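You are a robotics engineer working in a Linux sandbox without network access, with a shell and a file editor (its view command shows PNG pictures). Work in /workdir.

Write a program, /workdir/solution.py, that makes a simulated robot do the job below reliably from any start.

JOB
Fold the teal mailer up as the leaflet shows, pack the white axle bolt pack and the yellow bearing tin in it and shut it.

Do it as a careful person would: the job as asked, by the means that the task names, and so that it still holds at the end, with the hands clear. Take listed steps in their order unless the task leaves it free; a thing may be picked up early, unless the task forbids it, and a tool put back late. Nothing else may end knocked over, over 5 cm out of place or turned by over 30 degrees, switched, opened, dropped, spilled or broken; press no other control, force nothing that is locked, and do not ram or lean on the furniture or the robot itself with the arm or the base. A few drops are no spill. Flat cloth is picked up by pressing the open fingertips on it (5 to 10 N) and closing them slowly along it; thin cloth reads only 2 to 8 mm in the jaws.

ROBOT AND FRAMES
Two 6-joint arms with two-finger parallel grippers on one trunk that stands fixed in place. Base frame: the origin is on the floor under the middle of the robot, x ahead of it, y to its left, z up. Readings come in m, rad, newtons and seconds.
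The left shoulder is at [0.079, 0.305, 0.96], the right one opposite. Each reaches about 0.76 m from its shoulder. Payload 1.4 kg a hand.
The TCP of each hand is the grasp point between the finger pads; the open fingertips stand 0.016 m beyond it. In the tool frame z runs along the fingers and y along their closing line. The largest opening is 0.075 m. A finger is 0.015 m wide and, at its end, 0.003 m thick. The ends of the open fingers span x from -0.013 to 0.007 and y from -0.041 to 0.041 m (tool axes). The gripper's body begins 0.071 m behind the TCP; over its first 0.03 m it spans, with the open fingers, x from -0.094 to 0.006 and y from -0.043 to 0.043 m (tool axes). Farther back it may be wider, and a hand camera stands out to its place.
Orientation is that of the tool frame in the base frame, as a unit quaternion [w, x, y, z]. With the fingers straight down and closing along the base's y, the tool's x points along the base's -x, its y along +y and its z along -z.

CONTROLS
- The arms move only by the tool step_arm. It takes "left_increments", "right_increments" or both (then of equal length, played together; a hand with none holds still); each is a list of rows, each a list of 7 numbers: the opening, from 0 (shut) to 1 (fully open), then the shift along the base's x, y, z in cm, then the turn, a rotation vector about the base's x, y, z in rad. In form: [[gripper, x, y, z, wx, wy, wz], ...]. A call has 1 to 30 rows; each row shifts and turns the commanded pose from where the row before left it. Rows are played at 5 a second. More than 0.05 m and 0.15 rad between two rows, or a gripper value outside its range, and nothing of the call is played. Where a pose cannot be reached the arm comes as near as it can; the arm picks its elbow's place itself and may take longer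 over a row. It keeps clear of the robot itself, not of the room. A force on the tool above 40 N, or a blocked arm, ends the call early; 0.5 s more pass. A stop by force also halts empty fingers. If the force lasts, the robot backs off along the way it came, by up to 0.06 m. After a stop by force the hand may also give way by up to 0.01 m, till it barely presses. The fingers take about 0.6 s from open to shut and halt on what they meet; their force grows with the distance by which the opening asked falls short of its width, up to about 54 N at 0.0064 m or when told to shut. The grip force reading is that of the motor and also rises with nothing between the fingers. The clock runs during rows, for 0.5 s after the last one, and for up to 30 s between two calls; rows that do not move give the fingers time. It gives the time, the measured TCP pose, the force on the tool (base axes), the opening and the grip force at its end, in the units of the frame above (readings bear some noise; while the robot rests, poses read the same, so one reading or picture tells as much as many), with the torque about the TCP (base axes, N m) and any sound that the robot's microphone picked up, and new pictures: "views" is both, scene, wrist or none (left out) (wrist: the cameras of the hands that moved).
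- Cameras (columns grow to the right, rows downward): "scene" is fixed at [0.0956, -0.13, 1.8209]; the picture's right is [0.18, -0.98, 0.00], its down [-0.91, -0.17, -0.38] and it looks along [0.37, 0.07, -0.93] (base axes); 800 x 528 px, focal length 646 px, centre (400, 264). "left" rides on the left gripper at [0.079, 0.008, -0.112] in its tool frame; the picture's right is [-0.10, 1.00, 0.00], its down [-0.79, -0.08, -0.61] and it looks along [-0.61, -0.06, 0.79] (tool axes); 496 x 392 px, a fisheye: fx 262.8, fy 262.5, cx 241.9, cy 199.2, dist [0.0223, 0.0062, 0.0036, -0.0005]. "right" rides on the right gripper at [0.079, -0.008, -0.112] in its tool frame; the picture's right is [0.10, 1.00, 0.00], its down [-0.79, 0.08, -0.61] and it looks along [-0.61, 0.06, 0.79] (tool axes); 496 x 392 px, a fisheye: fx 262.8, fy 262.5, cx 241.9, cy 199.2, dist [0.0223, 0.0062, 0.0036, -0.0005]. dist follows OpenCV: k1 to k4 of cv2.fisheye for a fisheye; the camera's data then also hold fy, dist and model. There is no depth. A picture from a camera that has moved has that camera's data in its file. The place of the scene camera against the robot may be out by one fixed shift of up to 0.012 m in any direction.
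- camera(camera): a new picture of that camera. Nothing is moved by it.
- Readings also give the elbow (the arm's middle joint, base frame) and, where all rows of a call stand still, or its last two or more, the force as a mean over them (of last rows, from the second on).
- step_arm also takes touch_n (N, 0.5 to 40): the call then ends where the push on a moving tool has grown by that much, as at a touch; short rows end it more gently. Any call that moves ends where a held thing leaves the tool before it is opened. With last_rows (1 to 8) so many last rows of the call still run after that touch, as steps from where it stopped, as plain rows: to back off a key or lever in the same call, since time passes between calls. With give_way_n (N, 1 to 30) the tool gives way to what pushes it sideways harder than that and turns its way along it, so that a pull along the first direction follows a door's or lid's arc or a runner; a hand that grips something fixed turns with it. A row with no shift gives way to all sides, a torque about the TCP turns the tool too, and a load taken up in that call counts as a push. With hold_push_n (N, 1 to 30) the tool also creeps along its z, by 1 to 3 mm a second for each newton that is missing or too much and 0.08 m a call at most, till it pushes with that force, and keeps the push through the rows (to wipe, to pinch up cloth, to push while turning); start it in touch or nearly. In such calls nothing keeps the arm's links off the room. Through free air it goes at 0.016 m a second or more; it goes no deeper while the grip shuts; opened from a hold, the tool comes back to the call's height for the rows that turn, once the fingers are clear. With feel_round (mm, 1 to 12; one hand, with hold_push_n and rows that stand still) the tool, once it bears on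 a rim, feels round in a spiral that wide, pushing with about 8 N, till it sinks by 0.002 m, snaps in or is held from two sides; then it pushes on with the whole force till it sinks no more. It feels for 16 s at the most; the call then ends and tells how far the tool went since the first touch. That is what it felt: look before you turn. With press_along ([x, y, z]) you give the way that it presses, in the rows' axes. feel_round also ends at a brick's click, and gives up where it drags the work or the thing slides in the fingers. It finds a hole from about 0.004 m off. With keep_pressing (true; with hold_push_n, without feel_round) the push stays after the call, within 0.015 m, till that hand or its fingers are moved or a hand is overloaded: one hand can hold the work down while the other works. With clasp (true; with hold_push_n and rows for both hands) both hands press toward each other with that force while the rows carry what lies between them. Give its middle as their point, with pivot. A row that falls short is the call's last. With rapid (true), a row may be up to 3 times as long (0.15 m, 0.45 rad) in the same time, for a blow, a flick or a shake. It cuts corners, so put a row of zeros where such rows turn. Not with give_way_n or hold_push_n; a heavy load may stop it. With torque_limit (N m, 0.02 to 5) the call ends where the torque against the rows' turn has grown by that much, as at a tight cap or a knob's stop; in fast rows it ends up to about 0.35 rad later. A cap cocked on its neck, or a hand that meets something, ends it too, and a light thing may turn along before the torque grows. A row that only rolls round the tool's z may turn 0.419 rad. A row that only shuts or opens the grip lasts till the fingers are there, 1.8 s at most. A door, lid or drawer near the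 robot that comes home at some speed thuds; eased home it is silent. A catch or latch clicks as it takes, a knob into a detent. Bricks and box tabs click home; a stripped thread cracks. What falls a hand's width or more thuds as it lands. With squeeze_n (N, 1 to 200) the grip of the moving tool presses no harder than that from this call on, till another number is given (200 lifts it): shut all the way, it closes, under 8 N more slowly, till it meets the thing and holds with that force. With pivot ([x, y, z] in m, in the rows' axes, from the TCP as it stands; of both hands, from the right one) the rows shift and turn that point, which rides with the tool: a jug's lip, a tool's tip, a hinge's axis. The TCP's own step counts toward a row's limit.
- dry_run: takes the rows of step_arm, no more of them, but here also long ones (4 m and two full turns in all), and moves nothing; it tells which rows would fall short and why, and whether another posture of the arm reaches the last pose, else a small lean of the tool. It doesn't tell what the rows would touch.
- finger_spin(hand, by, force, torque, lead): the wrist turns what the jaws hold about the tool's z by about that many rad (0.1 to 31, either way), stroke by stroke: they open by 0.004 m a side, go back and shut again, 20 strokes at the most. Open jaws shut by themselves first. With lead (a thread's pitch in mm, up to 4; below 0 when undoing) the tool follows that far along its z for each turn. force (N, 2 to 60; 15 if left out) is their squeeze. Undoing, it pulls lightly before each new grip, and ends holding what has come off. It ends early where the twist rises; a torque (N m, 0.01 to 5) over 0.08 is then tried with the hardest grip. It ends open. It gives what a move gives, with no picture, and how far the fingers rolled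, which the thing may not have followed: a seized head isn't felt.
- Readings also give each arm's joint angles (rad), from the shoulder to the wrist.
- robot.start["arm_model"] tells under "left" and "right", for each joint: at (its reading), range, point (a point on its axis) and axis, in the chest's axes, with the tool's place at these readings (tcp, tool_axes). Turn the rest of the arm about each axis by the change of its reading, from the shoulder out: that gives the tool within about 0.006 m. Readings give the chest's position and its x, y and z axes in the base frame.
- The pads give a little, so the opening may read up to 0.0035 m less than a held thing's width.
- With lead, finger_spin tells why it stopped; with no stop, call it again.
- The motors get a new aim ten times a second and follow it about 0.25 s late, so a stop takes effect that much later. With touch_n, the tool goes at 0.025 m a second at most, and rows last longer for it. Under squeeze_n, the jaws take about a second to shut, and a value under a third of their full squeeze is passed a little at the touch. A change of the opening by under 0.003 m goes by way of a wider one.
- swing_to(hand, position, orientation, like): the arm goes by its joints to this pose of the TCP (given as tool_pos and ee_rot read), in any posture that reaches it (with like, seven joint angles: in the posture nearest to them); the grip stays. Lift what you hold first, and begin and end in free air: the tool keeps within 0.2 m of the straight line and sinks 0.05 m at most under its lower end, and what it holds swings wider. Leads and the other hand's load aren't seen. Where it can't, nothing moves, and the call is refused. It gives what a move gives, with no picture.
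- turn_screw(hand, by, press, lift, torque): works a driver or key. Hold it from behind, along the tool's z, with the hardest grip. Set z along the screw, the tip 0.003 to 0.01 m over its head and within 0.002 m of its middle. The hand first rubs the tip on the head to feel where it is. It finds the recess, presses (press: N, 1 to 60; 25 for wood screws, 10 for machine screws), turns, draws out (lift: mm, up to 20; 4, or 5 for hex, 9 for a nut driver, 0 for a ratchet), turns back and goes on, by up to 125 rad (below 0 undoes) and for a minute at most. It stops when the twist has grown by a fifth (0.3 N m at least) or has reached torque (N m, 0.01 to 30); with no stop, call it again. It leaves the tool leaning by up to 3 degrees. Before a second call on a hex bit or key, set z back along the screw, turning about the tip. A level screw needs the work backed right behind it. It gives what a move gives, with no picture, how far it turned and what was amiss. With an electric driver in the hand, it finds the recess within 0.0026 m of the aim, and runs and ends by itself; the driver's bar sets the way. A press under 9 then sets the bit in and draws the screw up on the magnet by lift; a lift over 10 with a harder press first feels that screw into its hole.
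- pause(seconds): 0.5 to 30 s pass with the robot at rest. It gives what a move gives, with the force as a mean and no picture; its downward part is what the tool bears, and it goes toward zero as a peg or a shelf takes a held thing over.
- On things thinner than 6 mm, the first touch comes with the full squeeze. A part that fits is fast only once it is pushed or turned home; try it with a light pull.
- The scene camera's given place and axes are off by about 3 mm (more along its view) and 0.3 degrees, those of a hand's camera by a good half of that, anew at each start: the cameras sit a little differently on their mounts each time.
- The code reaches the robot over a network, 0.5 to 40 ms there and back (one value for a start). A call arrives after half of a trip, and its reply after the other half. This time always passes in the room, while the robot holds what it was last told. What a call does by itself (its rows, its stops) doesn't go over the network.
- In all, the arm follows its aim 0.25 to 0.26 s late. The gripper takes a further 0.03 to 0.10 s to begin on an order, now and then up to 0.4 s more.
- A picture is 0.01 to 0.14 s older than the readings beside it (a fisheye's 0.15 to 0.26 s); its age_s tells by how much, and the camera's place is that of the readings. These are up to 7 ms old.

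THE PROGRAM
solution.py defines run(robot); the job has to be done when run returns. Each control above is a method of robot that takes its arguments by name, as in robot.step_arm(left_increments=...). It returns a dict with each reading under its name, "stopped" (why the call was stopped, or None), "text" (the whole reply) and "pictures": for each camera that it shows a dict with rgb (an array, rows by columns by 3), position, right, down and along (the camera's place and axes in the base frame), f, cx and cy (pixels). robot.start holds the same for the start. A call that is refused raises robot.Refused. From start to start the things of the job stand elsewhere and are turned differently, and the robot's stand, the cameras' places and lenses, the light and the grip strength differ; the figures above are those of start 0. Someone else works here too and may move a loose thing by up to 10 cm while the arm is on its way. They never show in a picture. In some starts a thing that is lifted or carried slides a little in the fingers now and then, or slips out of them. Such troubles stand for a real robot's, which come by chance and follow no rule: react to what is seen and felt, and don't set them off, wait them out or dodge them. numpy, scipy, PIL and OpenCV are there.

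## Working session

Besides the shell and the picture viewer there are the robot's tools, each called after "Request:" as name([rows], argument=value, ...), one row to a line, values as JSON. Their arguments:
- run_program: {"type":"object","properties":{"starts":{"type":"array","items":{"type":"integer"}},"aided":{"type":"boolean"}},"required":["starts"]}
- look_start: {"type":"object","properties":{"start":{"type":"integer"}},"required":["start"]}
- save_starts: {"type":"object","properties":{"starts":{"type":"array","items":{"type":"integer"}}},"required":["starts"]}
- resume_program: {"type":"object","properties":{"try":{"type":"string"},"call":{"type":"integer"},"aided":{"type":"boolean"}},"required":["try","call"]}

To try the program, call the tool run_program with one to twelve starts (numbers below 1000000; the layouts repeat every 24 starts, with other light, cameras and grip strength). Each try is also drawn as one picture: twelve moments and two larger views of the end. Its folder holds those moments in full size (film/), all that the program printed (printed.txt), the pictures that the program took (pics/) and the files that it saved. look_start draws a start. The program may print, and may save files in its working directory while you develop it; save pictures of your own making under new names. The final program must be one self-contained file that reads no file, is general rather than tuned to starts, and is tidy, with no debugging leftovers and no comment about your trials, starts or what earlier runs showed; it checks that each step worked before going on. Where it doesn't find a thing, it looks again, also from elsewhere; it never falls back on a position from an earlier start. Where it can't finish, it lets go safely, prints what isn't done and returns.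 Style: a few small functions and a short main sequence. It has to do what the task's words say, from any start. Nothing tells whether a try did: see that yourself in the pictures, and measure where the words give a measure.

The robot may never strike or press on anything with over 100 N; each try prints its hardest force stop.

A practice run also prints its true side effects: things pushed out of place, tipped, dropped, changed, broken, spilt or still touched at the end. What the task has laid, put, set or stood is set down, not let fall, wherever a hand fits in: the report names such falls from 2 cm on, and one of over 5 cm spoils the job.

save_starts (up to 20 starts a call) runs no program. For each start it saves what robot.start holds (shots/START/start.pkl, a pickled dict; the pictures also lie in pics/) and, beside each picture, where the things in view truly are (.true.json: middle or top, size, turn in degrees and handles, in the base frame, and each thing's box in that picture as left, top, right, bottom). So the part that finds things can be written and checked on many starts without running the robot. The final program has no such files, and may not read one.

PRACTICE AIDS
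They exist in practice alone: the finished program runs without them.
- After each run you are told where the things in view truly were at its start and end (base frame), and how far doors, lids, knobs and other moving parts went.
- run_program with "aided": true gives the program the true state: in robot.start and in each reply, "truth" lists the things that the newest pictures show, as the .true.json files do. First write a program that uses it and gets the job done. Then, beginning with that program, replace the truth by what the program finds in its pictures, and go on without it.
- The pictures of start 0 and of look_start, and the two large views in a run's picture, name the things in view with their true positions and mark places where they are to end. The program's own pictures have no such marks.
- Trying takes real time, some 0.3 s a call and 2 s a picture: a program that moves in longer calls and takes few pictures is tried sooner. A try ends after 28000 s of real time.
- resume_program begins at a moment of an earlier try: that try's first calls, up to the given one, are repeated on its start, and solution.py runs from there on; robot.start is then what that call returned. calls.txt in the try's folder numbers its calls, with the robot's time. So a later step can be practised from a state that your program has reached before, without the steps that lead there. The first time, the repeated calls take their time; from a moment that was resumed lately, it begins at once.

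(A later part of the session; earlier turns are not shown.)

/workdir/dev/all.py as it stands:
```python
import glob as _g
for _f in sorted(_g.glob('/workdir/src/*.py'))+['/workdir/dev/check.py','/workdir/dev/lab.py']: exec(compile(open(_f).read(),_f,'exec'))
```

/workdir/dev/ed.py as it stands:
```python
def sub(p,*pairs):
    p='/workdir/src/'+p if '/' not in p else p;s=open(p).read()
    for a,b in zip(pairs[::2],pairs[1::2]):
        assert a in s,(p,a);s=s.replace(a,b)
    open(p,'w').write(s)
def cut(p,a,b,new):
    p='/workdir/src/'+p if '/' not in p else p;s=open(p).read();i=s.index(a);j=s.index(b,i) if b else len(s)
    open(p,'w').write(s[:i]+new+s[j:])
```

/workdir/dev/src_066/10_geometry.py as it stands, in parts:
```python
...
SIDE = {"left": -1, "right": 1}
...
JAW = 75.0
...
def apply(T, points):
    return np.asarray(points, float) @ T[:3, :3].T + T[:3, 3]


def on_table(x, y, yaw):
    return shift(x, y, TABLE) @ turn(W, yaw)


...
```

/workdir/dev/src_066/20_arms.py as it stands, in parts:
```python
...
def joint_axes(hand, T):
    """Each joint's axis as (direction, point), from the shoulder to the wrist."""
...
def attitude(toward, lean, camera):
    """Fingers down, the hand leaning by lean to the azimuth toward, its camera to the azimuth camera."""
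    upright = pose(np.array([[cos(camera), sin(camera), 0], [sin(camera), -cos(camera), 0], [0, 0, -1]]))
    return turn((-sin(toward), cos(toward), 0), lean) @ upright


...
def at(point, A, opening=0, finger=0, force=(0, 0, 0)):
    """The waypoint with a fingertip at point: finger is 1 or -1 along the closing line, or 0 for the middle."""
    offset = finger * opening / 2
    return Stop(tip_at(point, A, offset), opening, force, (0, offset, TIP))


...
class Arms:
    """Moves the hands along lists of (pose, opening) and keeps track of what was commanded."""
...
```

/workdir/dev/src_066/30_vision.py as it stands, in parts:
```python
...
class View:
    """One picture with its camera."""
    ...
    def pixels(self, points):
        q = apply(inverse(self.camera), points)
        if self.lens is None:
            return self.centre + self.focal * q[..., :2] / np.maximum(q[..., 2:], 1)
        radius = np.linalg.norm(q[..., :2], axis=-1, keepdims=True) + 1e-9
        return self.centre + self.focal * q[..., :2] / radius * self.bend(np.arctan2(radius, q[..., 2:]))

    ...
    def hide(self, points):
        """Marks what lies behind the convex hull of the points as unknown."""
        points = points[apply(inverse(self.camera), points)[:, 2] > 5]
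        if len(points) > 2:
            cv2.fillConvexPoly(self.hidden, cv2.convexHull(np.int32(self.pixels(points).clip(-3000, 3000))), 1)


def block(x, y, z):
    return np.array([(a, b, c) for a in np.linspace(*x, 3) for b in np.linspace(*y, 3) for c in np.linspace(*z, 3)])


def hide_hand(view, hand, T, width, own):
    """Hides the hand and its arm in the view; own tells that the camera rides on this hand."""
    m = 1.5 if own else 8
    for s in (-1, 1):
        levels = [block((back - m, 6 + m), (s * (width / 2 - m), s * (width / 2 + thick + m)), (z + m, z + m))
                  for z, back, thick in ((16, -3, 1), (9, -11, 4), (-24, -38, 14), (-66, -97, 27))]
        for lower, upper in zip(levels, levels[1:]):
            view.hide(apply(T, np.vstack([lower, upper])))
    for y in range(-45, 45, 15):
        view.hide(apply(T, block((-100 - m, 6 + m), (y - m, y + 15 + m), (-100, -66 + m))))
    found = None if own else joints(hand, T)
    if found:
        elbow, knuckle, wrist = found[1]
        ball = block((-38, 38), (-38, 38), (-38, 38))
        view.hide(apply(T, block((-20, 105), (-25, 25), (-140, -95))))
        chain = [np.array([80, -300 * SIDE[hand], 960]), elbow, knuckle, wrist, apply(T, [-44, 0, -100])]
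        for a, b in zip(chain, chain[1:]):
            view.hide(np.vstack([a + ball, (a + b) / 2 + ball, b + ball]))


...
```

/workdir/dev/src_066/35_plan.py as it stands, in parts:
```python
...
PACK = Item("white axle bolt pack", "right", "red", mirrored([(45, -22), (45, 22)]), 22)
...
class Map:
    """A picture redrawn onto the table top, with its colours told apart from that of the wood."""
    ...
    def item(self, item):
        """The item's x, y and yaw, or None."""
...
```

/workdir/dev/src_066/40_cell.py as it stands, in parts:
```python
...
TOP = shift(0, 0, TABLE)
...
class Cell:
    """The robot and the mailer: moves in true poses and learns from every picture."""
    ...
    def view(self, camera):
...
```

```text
truly, at the start (base frame, m): teal mailer middle [0.408, -0.006, 0.741], turned -87.0 degrees; white axle bolt pack middle [0.44, -0.298, 0.751], turned -17.0 degrees; teal mailer inside top [0.412, -0.006, 0.743], turned -87.0 degrees; yellow bearing tin middle [0.468, 0.393, 0.75], turned 156.0 degrees; teal mailer left inner wall middle [0.398, 0.187, 0.741], turned to 0.0 degrees (shut 90.0, open 0.0); teal mailer left wall top middle [0.4, 0.154, 0.741], turned to 0.0 degrees (shut 90.0, open 0.0); teal mailer left outer wall middle [0.402, 0.121, 0.741], turned to 0.0 degrees (shut 90.0, open 0.0); teal mailer left front ear middle [0.312, 0.111, 0.741], turned to -0.0 degrees (shut 90.0, open 0.0); teal mailer front wall middle [0.318, -0.011, 0.741], turned to 0.0 degrees (shut 90.0, open 0.0); teal mailer left back ear middle [0.492, 0.12, 0.741], turned to 0.0 degrees (shut 90.0, open 0.0); teal mailer right front ear middle [0.325, -0.133, 0.741], turned to -0.0 degrees (shut 90.0, open 0.0); teal mailer right outer wall middle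 [0.415, -0.134, 0.741], turned to 0.0 degrees (shut 90.0, open 0.0); teal mailer right wall top middle [0.417, -0.167, 0.741], turned to 0.0 degrees (shut 90.0, open 0.0); teal mailer back wall middle [0.499, -0.002, 0.741], turned to -0.0 degrees (shut 90.0, open 0.0); teal mailer right inner wall middle [0.418, -0.199, 0.741], turned to 0.0 degrees (shut 90.0, open 0.0); teal mailer left lid wing middle [0.584, 0.112, 0.741], turned to 0.0 degrees (shut 90.0, open 0.0)
truly, at the end (base frame, m): teal mailer middle [0.408, -0.006, 0.741], turned -87.0 degrees; white axle bolt pack middle [0.399, -0.502, 0.751], turned 0.0 degrees; teal mailer inside top [0.412, -0.006, 0.743], turned -87.0 degrees; yellow bearing tin middle [0.468, 0.393, 0.75], turned 156.0 degrees; teal mailer left inner wall middle [0.398, 0.187, 0.741], turned to 0.0 degrees (shut 90.0, open 0.0); teal mailer left wall top middle [0.4, 0.154, 0.741], turned to 0.0 degrees (shut 90.0, open 0.0); teal mailer left front ear middle [0.312, 0.111, 0.741], turned to -0.0 degrees (shut 90.0, open 0.0); teal mailer left outer wall middle [0.402, 0.121, 0.741], turned to 0.0 degrees (shut 90.0, open 0.0); paste pot middle [0.576, -0.385, 0.761], turned -100.0 degrees; teal mailer left back ear middle [0.492, 0.12, 0.741], turned to 0.0 degrees (shut 90.0, open 0.0); teal mailer right inner wall middle [0.418, -0.199, 0.741], turned to 0.0 degrees (shut 90.0, open 0.0)
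truly, parts that move: teal mailer left inner wall turns from 90 (shut) to 0 (open) degrees: 0 at the start, 0 to 0 on the way, 0 at the end; teal mailer left wall top turns from 90 (shut) to 0 (open) degrees: 0 at the start, 0 to 0 on the way, 0 at the end; teal mailer left outer wall turns from 90 (shut) to 0 (open) degrees: 0 at the start, 0 to 0 on the way, 0 at the end; teal mailer left front ear turns from 90 (shut) to 0 (open) degrees: -0 at the start, -0 to -0 on the way, -0 at the end; teal mailer front wall turns from 90 (shut) to 0 (open) degrees: 0 at the start, 0 to 0 on the way, 0 at the end; teal mailer left back ear turns from 90 (shut) to 0 (open) degrees: 0 at the start, 0 to 0 on the way, 0 at the end; teal mailer right front ear turns from 90 (shut) to 0 (open) degrees: -0 at the start, -0 to -0 on the way, -0 at the end; teal mailer right outer wall turns from 90 (shut) to 0 (open) degrees: 0 at the start, 0 to 0 on the way, 0 at the end
Stopped: the white axle bolt pack could not be set aside. Not done: set the pack aside; set the tin aside; lay the blank straight; fold the front wall; fold the back wall; fold the right ears and wall; fold the left ears and wall; pack the axle bolt pack; pack the bearing tin; fold the wings and the tuck flap; shut the lid

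start 101: the program ran to its end; ended at 767 s after 363 calls; force stops 0; side effects: none; picture: runs/066_start101/film.png
truly, at the start (base frame, m): teal mailer middle [0.401, 0.065, 0.741], turned -75.0 degrees; white axle bolt pack middle [0.302, -0.374, 0.751], turned -42.0 degrees; teal mailer inside top [0.405, 0.066, 0.743], turned -75.0 degrees; yellow bearing tin middle [0.481, 0.37, 0.75], turned -168.0 degrees; teal mailer left front ear middle [0.283, 0.159, 0.741], turned to -0.0 degrees (shut 90.0, open 0.0); teal mailer left outer wall middle [0.368, 0.188, 0.741], turned to 0.0 degrees (shut 90.0, open 0.0); teal mailer left wall top middle [0.359, 0.22, 0.741], turned to 0.0 degrees (shut 90.0, open 0.0); teal mailer front wall middle [0.314, 0.041, 0.741], turned to 0.0 degrees (shut 90.0, open 0.0); teal mailer left inner wall middle [0.351, 0.251, 0.741], turned to 0.0 degrees (shut 90.0, open 0.0); paste pot middle [0.576, -0.485, 0.761], turned -100.0 degrees; teal mailer left back ear middle [0.456, 0.206, 0.741], turned to 0.0 degrees (shut 90.0, open 0.0); teal mailer back wall middle [0.489, 0.088, 0.741], turned to -0.0 degrees (shut 90.0, open 0.0); teal mailer right front ear middle [0.347, -0.077, 0.741], turned to -0.0 degrees (shut 90.0, open 0.0); teal mailer right outer wall middle [0.435, -0.059, 0.741], turned to 0.0 degrees (shut 90.0, open 0.0); lube dropper middle [0.676, -0.49, 0.779], turned 90.0 degrees; teal mailer left lid wing middle [0.548, 0.217, 0.741], turned to 0.0 degrees (shut 90.0, open 0.0)
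truly, at the end (base frame, m): teal mailer middle [0.39, 0.034, 0.741], turned -117.0 degrees; white axle bolt pack middle [0.379, -0.003, 0.754], turned -27.0 degrees; teal mailer inside top [0.394, 0.032, 0.743], turned -117.0 degrees; yellow bearing tin middle [0.414, 0.063, 0.753], turned 145.0 degrees; teal mailer right wall top middle [0.347, -0.051, 0.801], turned to 89.0 degrees (shut 90.0, open 0.0); teal mailer left wall top middle [0.434, 0.118, 0.8], turned to 90.7 degrees (shut 90.0, open 0.0); teal mailer right outer wall middle [0.345, -0.054, 0.771], turned to 89.5 degrees (shut 90.0, open 0.0); teal mailer right front ear middle [0.314, -0.034, 0.772], turned to 89.5 degrees (shut 90.0, open 0.0); teal mailer left outer wall middle [0.436, 0.121, 0.771], turned to 89.5 degrees (shut 90.0, open 0.0); teal mailer right inner wall middle [0.348, -0.048, 0.772], turned to 90.3 degrees (shut 90.0, open 0.0); teal mailer right lid wing middle [0.351, -0.042, 0.776], turned to 94.6 degrees (shut 90.0, open 0.0); teal mailer left inner wall middle [0.433, 0.115, 0.771], turned to 88.6 degrees (shut 90.0, open 0.0); teal mailer left lid wing middle [0.43, 0.109, 0.776], turned to 94.2 degrees (shut 90.0, open 0.0); teal mailer lid middle [0.391, 0.033, 0.798], turned to 90.9 degrees (shut 90.0, open 0.0); teal mailer tuck flap middle [0.338, 0.061, 0.77], turned to 88.5 degrees (shut 90.0, open 0.0); teal mailer front wall middle [0.333, 0.063, 0.771], turned to 84.6 degrees (shut 90.0, open 0.0)
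truly, parts that move: teal mailer left front ear turns from 90 (shut) to 0 (open) degrees: -0 at the start, -18.4 to 159.3 on the way, 89.5 at the end; teal mailer left outer wall turns from 90 (shut) to 0 (open) degrees: 0 at the start, 0 to 90.5 on the way, 89.5 at the end; teal mailer left wall top turns from 90 (shut) to 0 (open) degrees: 0 at the start, -0.4 to 92.3 on the way, 90.7 at the end; teal mailer front wall turns from 90 (shut) to 0 (open) degrees: 0 at the start, 0 to 142.9 on the way, 84.6 at the end; teal mailer left inner wall turns from 90 (shut) to 0 (open) degrees: 0 at the start, 0 to 112.4 on the way, 88.6 at the end; teal mailer left back ear turns from 90 (shut) to 0 (open) degrees: 0 at the start, -28 to 163.1 on the way, 89.5 at the end; teal mailer back wall turns from 90 (shut) to 0 (open) degrees: -0 at the start, -0 to 148.1 on the way, 91.3 at the end; teal mailer right front ear turns from 90 (shut) to 0 (open) degrees: -0 at the start, -18.4 to 164.8 on the way, 89.5 at the end
The mailer is folded, packed and shut.

start 102: the program ran to its end; ended at 768 s after 362 calls; force stops 0; side effects: none; picture: runs/066_start102/film.png
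truly, at the start (base frame, m): teal mailer middle [0.405, -0.028, 0.741], turned -103.0 degrees; white axle bolt pack middle [0.352, -0.374, 0.751], turned -59.0 degrees; teal mailer inside top [0.409, -0.029, 0.743], turned -103.0 degrees; yellow bearing tin middle [0.458, 0.228, 0.75], turned -31.0 degrees; teal mailer right inner wall middle [0.361, -0.216, 0.741], turned to 0.0 degrees (shut 90.0, open 0.0); teal mailer right wall top middle [0.368, -0.185, 0.741], turned to 0.0 degrees (shut 90.0, open 0.0); teal mailer front wall middle [0.317, -0.007, 0.741], turned to 0.0 degrees (shut 90.0, open 0.0); teal mailer right outer wall middle [0.376, -0.153, 0.741], turned to 0.0 degrees (shut 90.0, open 0.0); teal mailer left front ear middle [0.346, 0.111, 0.741], turned to -0.0 degrees (shut 90.0, open 0.0); teal mailer right front ear middle [0.29, -0.127, 0.741], turned to -0.0 degrees (shut 90.0, open 0.0); teal mailer right back ear middle [0.465, -0.168, 0.741], turned to 0.0 degrees (shut 90.0, open 0.0); teal mailer left outer wall middle [0.435, 0.096, 0.741], turned to 0.0 degrees (shut 90.0, open 0.0); teal mailer left wall top middle [0.442, 0.128, 0.741], turned to 0.0 degrees (shut 90.0, open 0.0); teal mailer left inner wall middle [0.45, 0.16, 0.741], turned to 0.0 degrees (shut 90.0, open 0.0); teal mailer right lid wing middle [0.557, -0.176, 0.741], turned to 0.0 degrees (shut 90.0, open 0.0); teal mailer back wall middle [0.494, -0.049, 0.741], turned to -0.0 degrees (shut 90.0, open 0.0)
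truly, at the end (base frame, m): teal mailer middle [0.388, 0.036, 0.741], turned -116.0 degrees; white axle bolt pack middle [0.378, 0.0, 0.754], turned -25.0 degrees; teal mailer inside top [0.391, 0.035, 0.743], turned -116.0 degrees; yellow bearing tin middle [0.41, 0.064, 0.753], turned -56.0 degrees; teal mailer left wall top middle [0.429, 0.122, 0.8], turned to 92.3 degrees (shut 90.0, open 0.0); teal mailer right wall top middle [0.346, -0.049, 0.801], turned to 88.1 degrees (shut 90.0, open 0.0); teal mailer left outer wall middle [0.431, 0.125, 0.771], turned to 89.5 degrees (shut 90.0, open 0.0); teal mailer right front ear middle [0.313, -0.033, 0.772], turned to 89.5 degrees (shut 90.0, open 0.0); teal mailer right outer wall middle [0.344, -0.052, 0.771], turned to 89.5 degrees (shut 90.0, open 0.0); teal mailer left lid wing middle [0.425, 0.114, 0.776], turned to 93.1 degrees (shut 90.0, open 0.0); teal mailer left inner wall middle [0.428, 0.119, 0.771], turned to 87.0 degrees (shut 90.0, open 0.0); teal mailer right lid wing middle [0.349, -0.041, 0.776], turned to 91.7 degrees (shut 90.0, open 0.0); teal mailer right inner wall middle [0.347, -0.046, 0.772], turned to 91.2 degrees (shut 90.0, open 0.0); teal mailer lid middle [0.388, 0.036, 0.798], turned to 90.9 degrees (shut 90.0, open 0.0); teal mailer tuck flap middle [0.335, 0.062, 0.77], turned to 88.5 degrees (shut 90.0, open 0.0); teal mailer front wall middle [0.33, 0.065, 0.771], turned to 84.8 degrees (shut 90.0, open 0.0)
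truly, parts that move: teal mailer right inner wall turns from 90 (shut) to 0 (open) degrees: 0 at the start, 0 to 111.2 on the way, 91.2 at the end; teal mailer right wall top turns from 90 (shut) to 0 (open) degrees: 0 at the start, -0.3 to 89.8 on the way, 88.1 at the end; teal mailer front wall turns from 90 (shut) to 0 (open) degrees: 0 at the start, 0 to 143.3 on the way, 84.8 at the end; teal mailer right outer wall turns from 90 (shut) to 0 (open) degrees: 0 at the start, 0 to 90.5 on the way, 89.5 at the end; teal mailer left front ear turns from 90 (shut) to 0 (open) degrees: -0 at the start, -19.5 to 163.1 on the way, 89.5 at the end; teal mailer right front ear turns from 90 (shut) to 0 (open) degrees: -0 at the start, -19.5 to 159 on the way, 89.5 at the end; teal mailer right back ear turns from 90 (shut) to 0 (open) degrees: 0 at the start, -29.4 to 150.9 on the way, 89.5 at the end; teal mailer left outer wall turns from 90 (shut) to 0 (open) degrees: 0 at the start, 0 to 90.5 on the way, 89.5 at the end
The mailer is folded, packed and shut.

start 103: the program ran to its end; ended at 828 s after 396 calls; force stops 1, the hardest at 40 N; side effects: none; picture: runs/066_start103/film.png
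truly, at the start (base frame, m): teal mailer middle [0.455, 0.002, 0.741], turned -40.0 degrees; white axle bolt pack middle [0.518, -0.286, 0.751], turned -170.0 degrees; teal mailer inside top [0.457, 0.005, 0.743], turned -40.0 degrees; yellow bearing tin middle [0.342, 0.319, 0.75], turned 63.0 degrees; teal mailer left inner wall middle [0.307, 0.126, 0.741], turned to 0.0 degrees (shut 90.0, open 0.0); teal mailer left wall top middle [0.332, 0.106, 0.741], turned to 0.0 degrees (shut 90.0, open 0.0); teal mailer left outer wall middle [0.357, 0.084, 0.741], turned to 0.0 degrees (shut 90.0, open 0.0); teal mailer front wall middle [0.396, -0.067, 0.741], turned to 0.0 degrees (shut 90.0, open 0.0); teal mailer left front ear middle [0.303, 0.012, 0.741], turned to -0.0 degrees (shut 90.0, open 0.0); teal mailer left back ear middle [0.419, 0.149, 0.741], turned to 0.0 degrees (shut 90.0, open 0.0); teal mailer right front ear middle [0.49, -0.145, 0.741], turned to -0.0 degrees (shut 90.0, open 0.0); teal mailer left lid wing middle [0.489, 0.211, 0.741], turned to 0.0 degrees (shut 90.0, open 0.0); teal mailer back wall middle [0.513, 0.072, 0.741], turned to -0.0 degrees (shut 90.0, open 0.0); teal mailer right outer wall middle [0.553, -0.08, 0.741], turned to 0.0 degrees (shut 90.0, open 0.0); teal mailer right wall top middle [0.578, -0.102, 0.741], turned to 0.0 degrees (shut 90.0, open 0.0); teal mailer lid middle [0.571, 0.14, 0.741], turned to -0.0 degrees (shut 90.0, open 0.0)
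truly, at the end (base frame, m): teal mailer middle [0.379, 0.031, 0.741], turned -118.0 degrees; white axle bolt pack middle [0.367, -0.005, 0.754], turned 152.0 degrees; teal mailer inside top [0.383, 0.029, 0.743], turned -118.0 degrees; yellow bearing tin middle [0.397, 0.061, 0.753], turned 19.0 degrees; teal mailer right wall top middle [0.334, -0.053, 0.801], turned to 85.4 degrees (shut 90.0, open 0.0); teal mailer left wall top middle [0.425, 0.115, 0.8], turned to 92.3 degrees (shut 90.0, open 0.0); teal mailer right outer wall middle [0.332, -0.056, 0.771], turned to 89.5 degrees (shut 90.0, open 0.0); teal mailer right front ear middle [0.302, -0.035, 0.772], turned to 89.5 degrees (shut 90.0, open 0.0); teal mailer left outer wall middle [0.426, 0.117, 0.771], turned to 89.5 degrees (shut 90.0, open 0.0); teal mailer right inner wall middle [0.336, -0.05, 0.772], turned to 93.9 degrees (shut 90.0, open 0.0); teal mailer right lid wing middle [0.338, -0.045, 0.776], turned to 93.1 degrees (shut 90.0, open 0.0); teal mailer left lid wing middle [0.42, 0.106, 0.776], turned to 93.5 degrees (shut 90.0, open 0.0); teal mailer left inner wall middle [0.423, 0.111, 0.771], turned to 87.0 degrees (shut 90.0, open 0.0); teal mailer lid middle [0.379, 0.031, 0.798], turned to 91.0 degrees (shut 90.0, open 0.0); teal mailer tuck flap middle [0.327, 0.059, 0.77], turned to 88.4 degrees (shut 90.0, open 0.0); teal mailer front wall middle [0.323, 0.061, 0.771], turned to 84.8 degrees (shut 90.0, open 0.0)
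truly, parts that move: teal mailer left inner wall turns from 90 (shut) to 0 (open) degrees: 0 at the start, 0 to 110.9 on the way, 87 at the end; teal mailer left wall top turns from 90 (shut) to 0 (open) degrees: 0 at the start, -0.4 to 98.3 on the way, 92.3 at the end; teal mailer left outer wall turns from 90 (shut) to 0 (open) degrees: 0 at the start, 0 to 90.5 on the way, 89.5 at the end; teal mailer front wall turns from 90 (shut) to 0 (open) degrees: 0 at the start, 0 to 140.6 on the way, 84.8 at the end; teal mailer left front ear turns from 90 (shut) to 0 (open) degrees: -0 at the start, -12.2 to 162.9 on the way, 89.5 at the end; teal mailer left back ear turns from 90 (shut) to 0 (open) degrees: 0 at the start, -41.2 to 160.6 on the way, 89.9 at the end; teal mailer right front ear turns from 90 (shut) to 0 (open) degrees: -0 at the start, -12.2 to 167.6 on the way, 89.5 at the end; teal mailer left lid wing turns from 90 (shut) to 0 (open) degrees: 0 at the start, -0.7 to 157.4 on the way, 93.5 at the end
The mailer is folded, packed and shut.
```

```bash
cd /workdir; ls runs/066_start100/pics | grep png | tr '\n' ' '; cat runs/066_start100/calls.txt | awk '{print $1,$2,$4}' | tr '\n' ';' | cut -c1-1800; cat dev/pic.py | head -20; cat dev/mont.py
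```

```text
000_left.png 000_right.png 000_scene.png 003_scene.png 007_left.png 008_right.png 011_left.png 012_right.png 016_left.png 017_right.png 018_scene.png 019_scene.png 023_scene.png 024_scene.png 028_right.png 039_scene.png 040_scene.png 044_right.png 048_right.png 059_scene.png 060_scene.png 064_right.png 068_right.png 079_scene.png 080_scene.png 084_right.png 088_right.png 1 3.5 step_arm;2 4.6 pause;3 4.6 camera;4 12.6 step_arm;5 13.7 pause;6 13.7 camera;7 14.1 camera;8 16.1 step_arm;9 17.2 pause;10 17.2 camera;11 17.7 camera;12 20.7 step_arm;13 21.8 pause;14 21.8 camera;15 22.2 camera;16 22.5 camera;17 22.8 camera;18 27.3 step_arm;19 28.5 pause;20 28.5 camera;21 30.4 camera;22 35.0 step_arm;23 36.1 pause;24 36.2 camera;25 39.3 step_arm;26 40.8 step_arm;27 41.7 step_arm;28 44.5 step_arm;29 45.9 step_arm;30 48.1 step_arm;31 50.3 step_arm;32 51.4 pause;33 51.4 camera;34 53.3 camera;35 58.2 step_arm;36 59.3 pause;37 59.4 camera;38 64.0 step_arm;39 65.1 pause;40 65.1 camera;41 68.4 step_arm;42 69.8 step_arm;43 70.8 step_arm;44 71.7 step_arm;45 73.1 step_arm;46 75.3 step_arm;47 77.5 step_arm;48 78.7 pause;49 78.7 camera;50 80.5 camera;51 85.2 step_arm;52 86.3 pause;53 86.4 camera;54 91.3 step_arm;55 92.5 pause;56 92.5 camera;57 95.6 step_arm;58 97.1 step_arm;59 98.0 step_arm;60 99.0 step_arm;61 100.4 step_arm;62 102.6 step_arm;63 104.8 step_arm;64 105.9 pause;65 105.9 camera;66 107.5 camera;67 112.4 step_arm;68 113.5 pause;69 113.5 camera;70 118.4 step_arm;71 119.5 pause;72 119.5 camera;73 122.7 step_arm;74 124.3 step_arm;75 125.3 step_arm;76 126.2 step_arm;77 127.6 step_arm;78 129.8 step_arm;79 132.0 step_arm;80 133.1 pause;81 134.9 step_arm;82 136.5 step_arm;83 139.2 step_arm;84 140.4 pause;85 141.1 step_arm;
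import sys,glob,re
def pic(run,call):
    cams=[int(l.split()[0]) for l in open(f'/workdir/runs/{run}/calls.txt') if 'camera' in l and l[0].isdigit()]
    ps=sorted(p for p in glob.glob(f'/workdir/runs/{run}/pics/*.png') if not p.split('/')[-1].startswith('000'))
    return len(cams),len(ps),ps[cams.index(call)] if len(cams)==len(ps) else None
if __name__=='__main__': print(pic(sys.argv[1],int(sys.argv[2])))
import sys,glob,cv2,numpy as np,os
# usage: mont.py out cols scale files...
out,cols,sc=sys.argv[1],int(sys.argv[2]),float(sys.argv[3]);fs=sys.argv[4:]
ims=[]
for f in fs:
    im=cv2.imread(f); im=cv2.resize(im,None,fx=sc,fy=sc,interpolation=cv2.INTER_CUBIC if sc>1 else cv2.INTER_AREA)
    im=(255*(im/255.)**.7).astype(np.uint8)
    cv2.putText(im,os.path.basename(f)[:-4],(4,14),0,.5,(0,255,255),1); ims.append(im)
h=max(i.shape[0] for i in ims);w=max(i.shape[1] for i in ims)
W=np.zeros((h*((len(ims)+cols-1)//cols),w*cols,3),np.uint8)
for k,i in enumerate(ims): W[k//cols*h:k//cols*h+i.shape[0],k%cols*w:k%cols*w+i.shape[1]]=i
cv2.imwrite(out,W)
```

View /workdir/runs/066_start100/film.png

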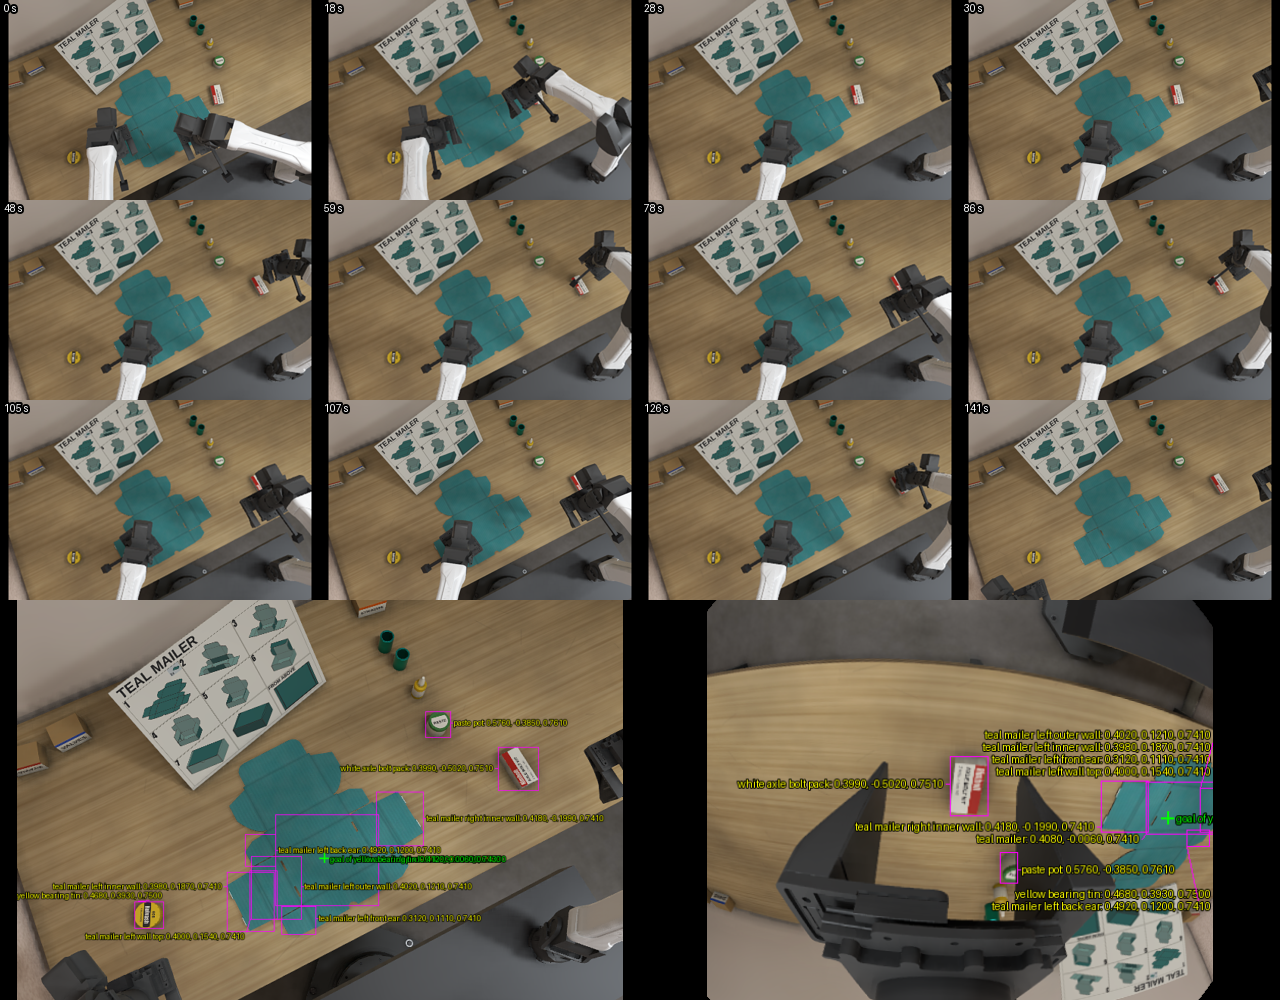

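```bash
cd /workdir; cat runs/066_start100/pics/039_scene.json | cut -c1-400; ls dev; python3 dev/mont.py /tmp/m.png 2 .8 runs/066_start100/pics/039_scene.png runs/066_start100/pics/059_scene.png
```

```text
{"position": [0.2642, 0.0696, 1.8225], "right": [-0.4438, -0.8961, 0.0], "down": [-0.8626, 0.4272, -0.2708], "along": [0.2427, -0.1202, -0.9626], "f": 635.0, "cx": 400.0, "cy": 264.0, "age_s": 0.084}
all.py
base0.py
build.py
cam0.py
check.py
e1.py
e10.py
e11.py
e12.py
e13.py
e14.py
e15.py
e16.py
e17.py
e18.py
e19.py
e2.py
e20.py
e21.py
e3.py
e4.py
e5.py
e6.py
e7.py
e8.py
e9.py
ed.py
eye.py
fake.py
full.py
items.py
kin0.py
lab.py
lg.sh
mont.py
p1.py
peek.py
pic.py
rect.py
reg.py
relook.py
sh.sh
sides.py
solution_058.py
solution_066.py
src_058
src_063
src_066
t.py
t2.py
x.sh
```

View /tmp/m.png

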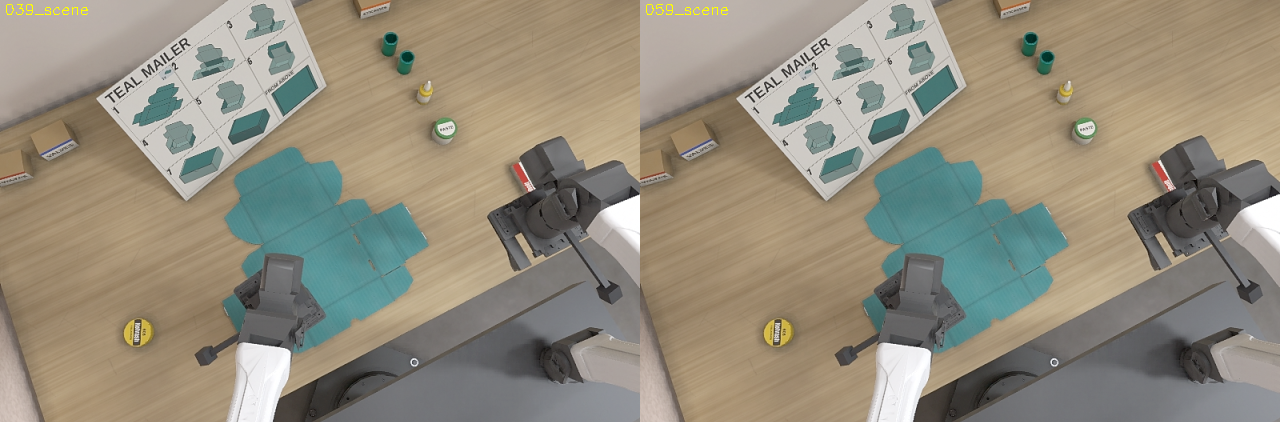

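```bash
cd /workdir; cat > /tmp/a.py <<'E'
exec(open('/workdir/dev/all.py').read())
import json
def load(f):
    j=json.load(open(f[:-4]+'.json'));j['rgb']=cv2.imread(f)[:,:,::-1].copy();return View(j)
v=load('/workdir/runs/066_start100/pics/039_scene.png')
T=TOP@at((250,-324,215),attitude(0,0,180),JAW).pose
hide_hand(v,'right',T,75,False)
m=Map(v);p=m.item(PACK);print(p,m.quality)
im=v.rgb[:,:,::-1].copy();im[v.hidden>0]=im[v.hidden>0]*.6+(100,0,0)
if p is not None:
    for q in v.pixels(apply(on_table(*p),PACK.solid)): cv2.circle(im,tuple(np.int32(q)),2,(0,255,255),-1)
cv2.imwrite('/tmp/m.png',cv2.resize(im[120:420,520:800],None,fx=2,fy=2))
E
python3 /tmp/a.py
```

```text
[ 424. -544.   96.] 0.6215813[ WARN:0@2.662] global loadsave.cpp:1063 imwrite_ Unsupported depth image for selected encoder is fallbacked to CV_8U.
```

View /tmp/m.png

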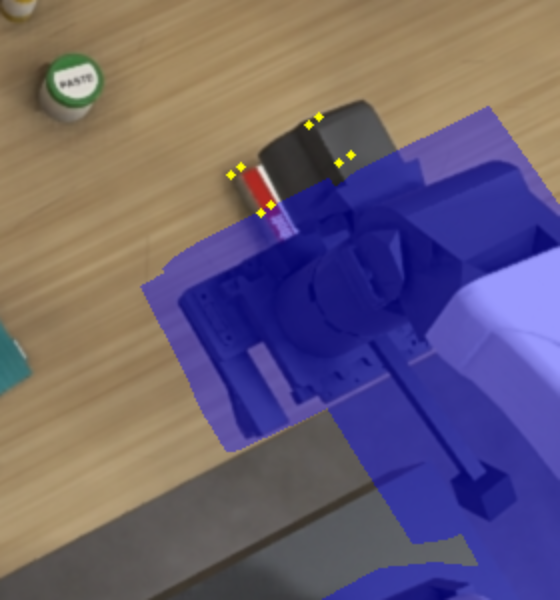

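```bash
cd /workdir; sed -n '/^def hand_points/,/^def arm_sph/p' dev/check.py | cut -c1-220; python3 - <<'E'
exec(open('dev/ed.py').read())
sub('30_vision.py','''        view.hide(apply(T, block((-20, 105), (-25, 25), (-140, -95))))
''','''        for part in (((-20, 105), (-25, 25), (-140, -95)), ((-145, -90), (-38, 38), (-165, -90))):
            view.hide(apply(T, block(*part)))
''')
E
cat > /tmp/b.py <<'E'
exec(open('/workdir/dev/all.py').read())
import glob,json
ims=[]
def load(f):
    j=json.load(open(f[:-4]+'.json'));j['rgb']=cv2.imread(f)[:,:,::-1].copy();return View(j)
v=load('/workdir/runs/066_start100/pics/039_scene.png')
T=TOP@at((250,-324,215),attitude(0,0,180),JAW).pose
hide_hand(v,'right',T,75,False)
m=Map(v);p=m.item(PACK);print(p,m.quality)
def show(v):
    im=v.rgb[:,:,::-1].copy();im=255*(im/255)**.7;im[v.hidden>0]=im[v.hidden>0]*.7+(76,0,0);return cv2.resize(im,(600,396)).astype(np.uint8)
ims=[show(v)]
fs=[f for f in sorted(glob.glob('/workdir/runs/065_start8[24]/look*.pkl'))]
fs=[f for f in fs if pickle.load(open(f,'rb'))[0]=='scene']
for f in fs[1::max(1,len(fs)//5)][:5]:
    cam,loose,doubted,pre,last,tf,B=pickle.load(open(f,'rb'))
    class R:
        start=last
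        def camera(s,camera): return last
    c=Cell(Arms(R()));c.state=pre[0];ims.append(show(c.view('scene')))
while len(ims)<6: ims.append(0*ims[0])
cv2.imwrite('/tmp/m.png',np.vstack([np.hstack(ims[i:i+2]) for i in (0,2,4)]))
E
python3 /tmp/b.py
```

```text
def hand_points(op):
    k=round(op)
    if k not in _HP:
        P=hand_parts(k);pts=[_fill(v,4 if n[0]=='f' else 6) for n,v in P.items()]
        _HP[k]=(np.vstack(pts),np.concatenate([[n]*len(p) for n,p in zip(P,pts)]))
    return _HP[k]
def arm_spheres(h,T):
None 0Traceback (most recent call last):
  File "/tmp/b.py", line 20, in <module>
    c=Cell(Arms(R()));c.state=pre[0];ims.append(show(c.view('scene')))
           ~~~~^^^^^
  File "/workdir/src/20_arms.py", line 110, in __init__
    self.aim = {h: self.tool(h) for h in HANDS}
                   ~~~~~~~~~^^^
  File "/workdir/src/20_arms.py", line 115, in tool
    w, x, y, z = self.reply[hand + "_ee_rot"]
                 ~~~~~~~~~~^^^^^^^^^^^^^^^^^^
KeyError: 'left_ee_rot'
```

View /tmp/m.png

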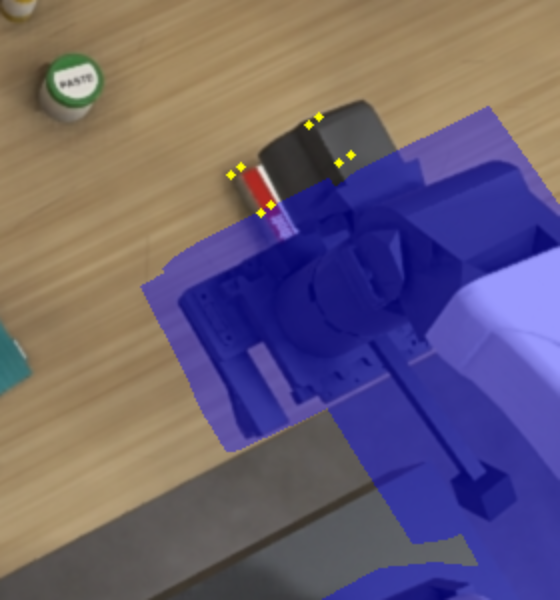

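```bash
cd /workdir; sed -n '/^def hand_parts/,/^def /p' dev/check.py | cut -c1-260; sed -i 's/start=last/start=pre[3]/' /tmp/b.py; python3 /tmp/b.py
```

```text
def hand_parts(op):
    P={}
    S=[(0,-5,3),(10,-13,5),(20,-22,7),(40,-38,11),(60,-58,17),(80,-97,22)]
    for sg in(-1,1):
        for i in range(len(S)-1):
            (s0,x0,t0),(s1,x1,t1)=S[i],S[i+1];h=op/2
            o=lambda t:min(h+t,max(46,h+3))
            P[f'f{"+" if sg>0 else "-"}{i}']=np.array([(x,sg*y,16-s) for s,xm,t in((s0,x0,t0),(s1,x1,t1)) for x in(xm,6) for y in(h,o(t))],float)
    P['body']=_box(-98,8,-48,48,-100,-68); P['motor']=_box(-74,-15,-29,29,-166,-100)
    P['bar']=_box(-15,79,-10,10,-133,-118); P['cam']=_box(66,97,-20,20,-133,-103)
    return P
_HP={}
def hand_points(op):
None 0
```

View /tmp/m.png

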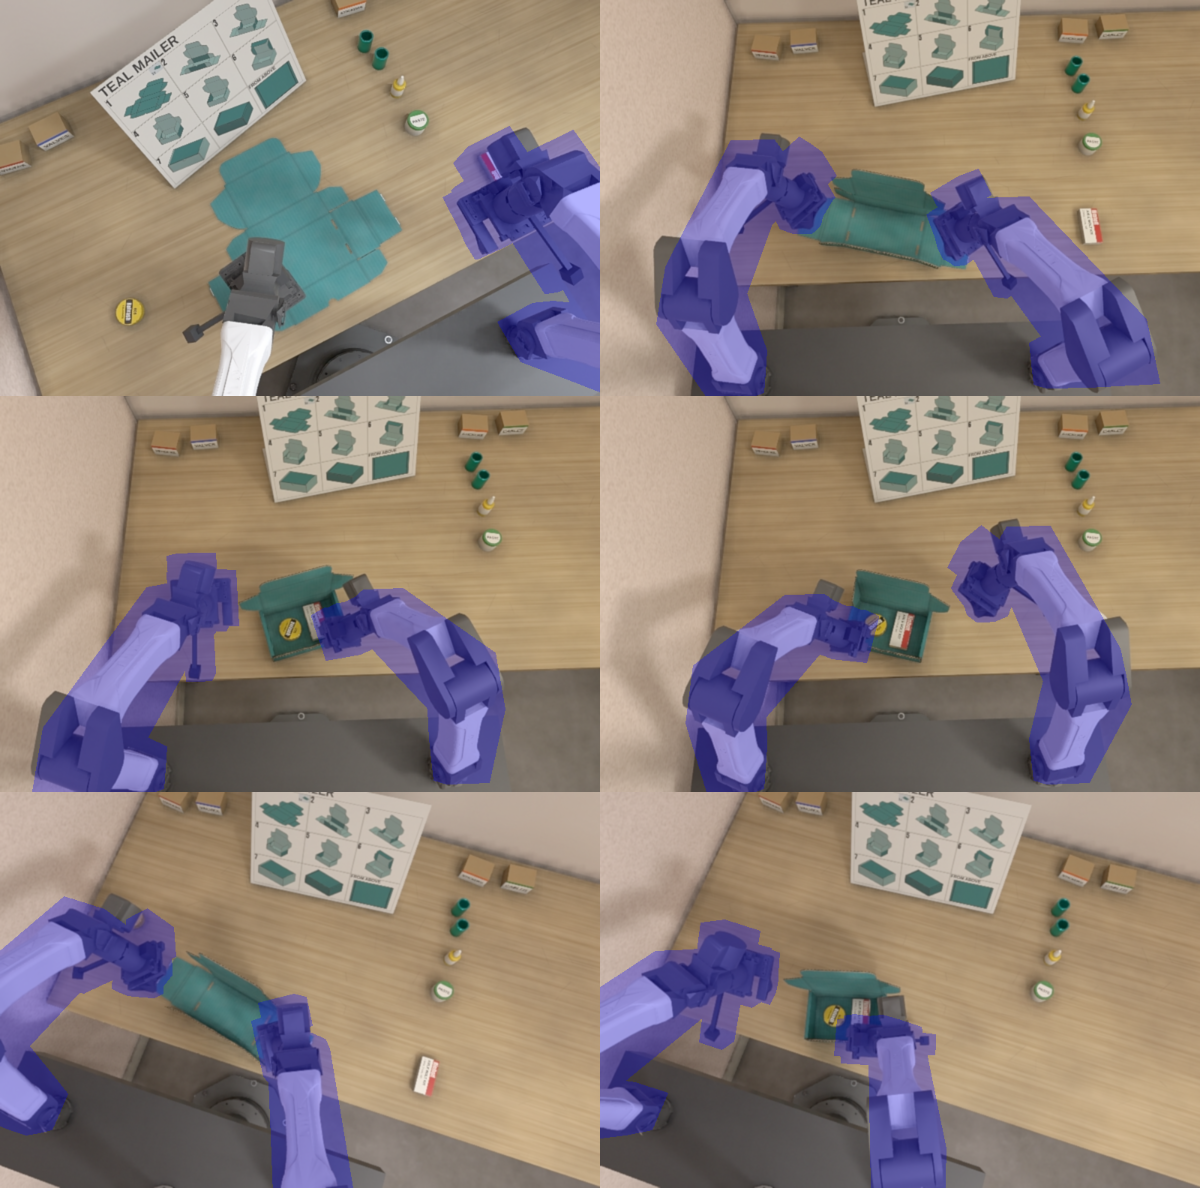

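```bash
cd /workdir; python3 - <<'E'
exec(open('dev/ed.py').read())
sub('30_vision.py','''        for part in (((-20, 105), (-25, 25), (-140, -95)), ((-145, -90), (-38, 38), (-165, -90))):
            view.hide(apply(T, block(*part)))
        chain = [np.array([80, -300 * SIDE[hand], 960]), elbow, knuckle, wrist, apply(T, [-44, 0, -100])]
''','''        view.hide(apply(T, block((-20, 105), (-25, 25), (-140, -95))))
        motor = wrist - 55 * joint_axes(hand, T)[4][0]
        chain = [np.array([80, -300 * SIDE[hand], 960]), elbow, knuckle, wrist, motor, wrist, apply(T, [-44, 0, -100])]
''')
E
python3 /tmp/b.py; sed -n '/^def arm_spheres/,/^def /p' dev/check.py | cut -c1-220
```

```text
None 0
def arm_spheres(h,T):
    r=joints(h,T)
    if r is None: return np.zeros((0,3))
    E,J,Wr=r[1]; return np.vstack([np.linspace(E,J,10),np.linspace(J,Wr,4)])
def poly_dist(q,O):
```

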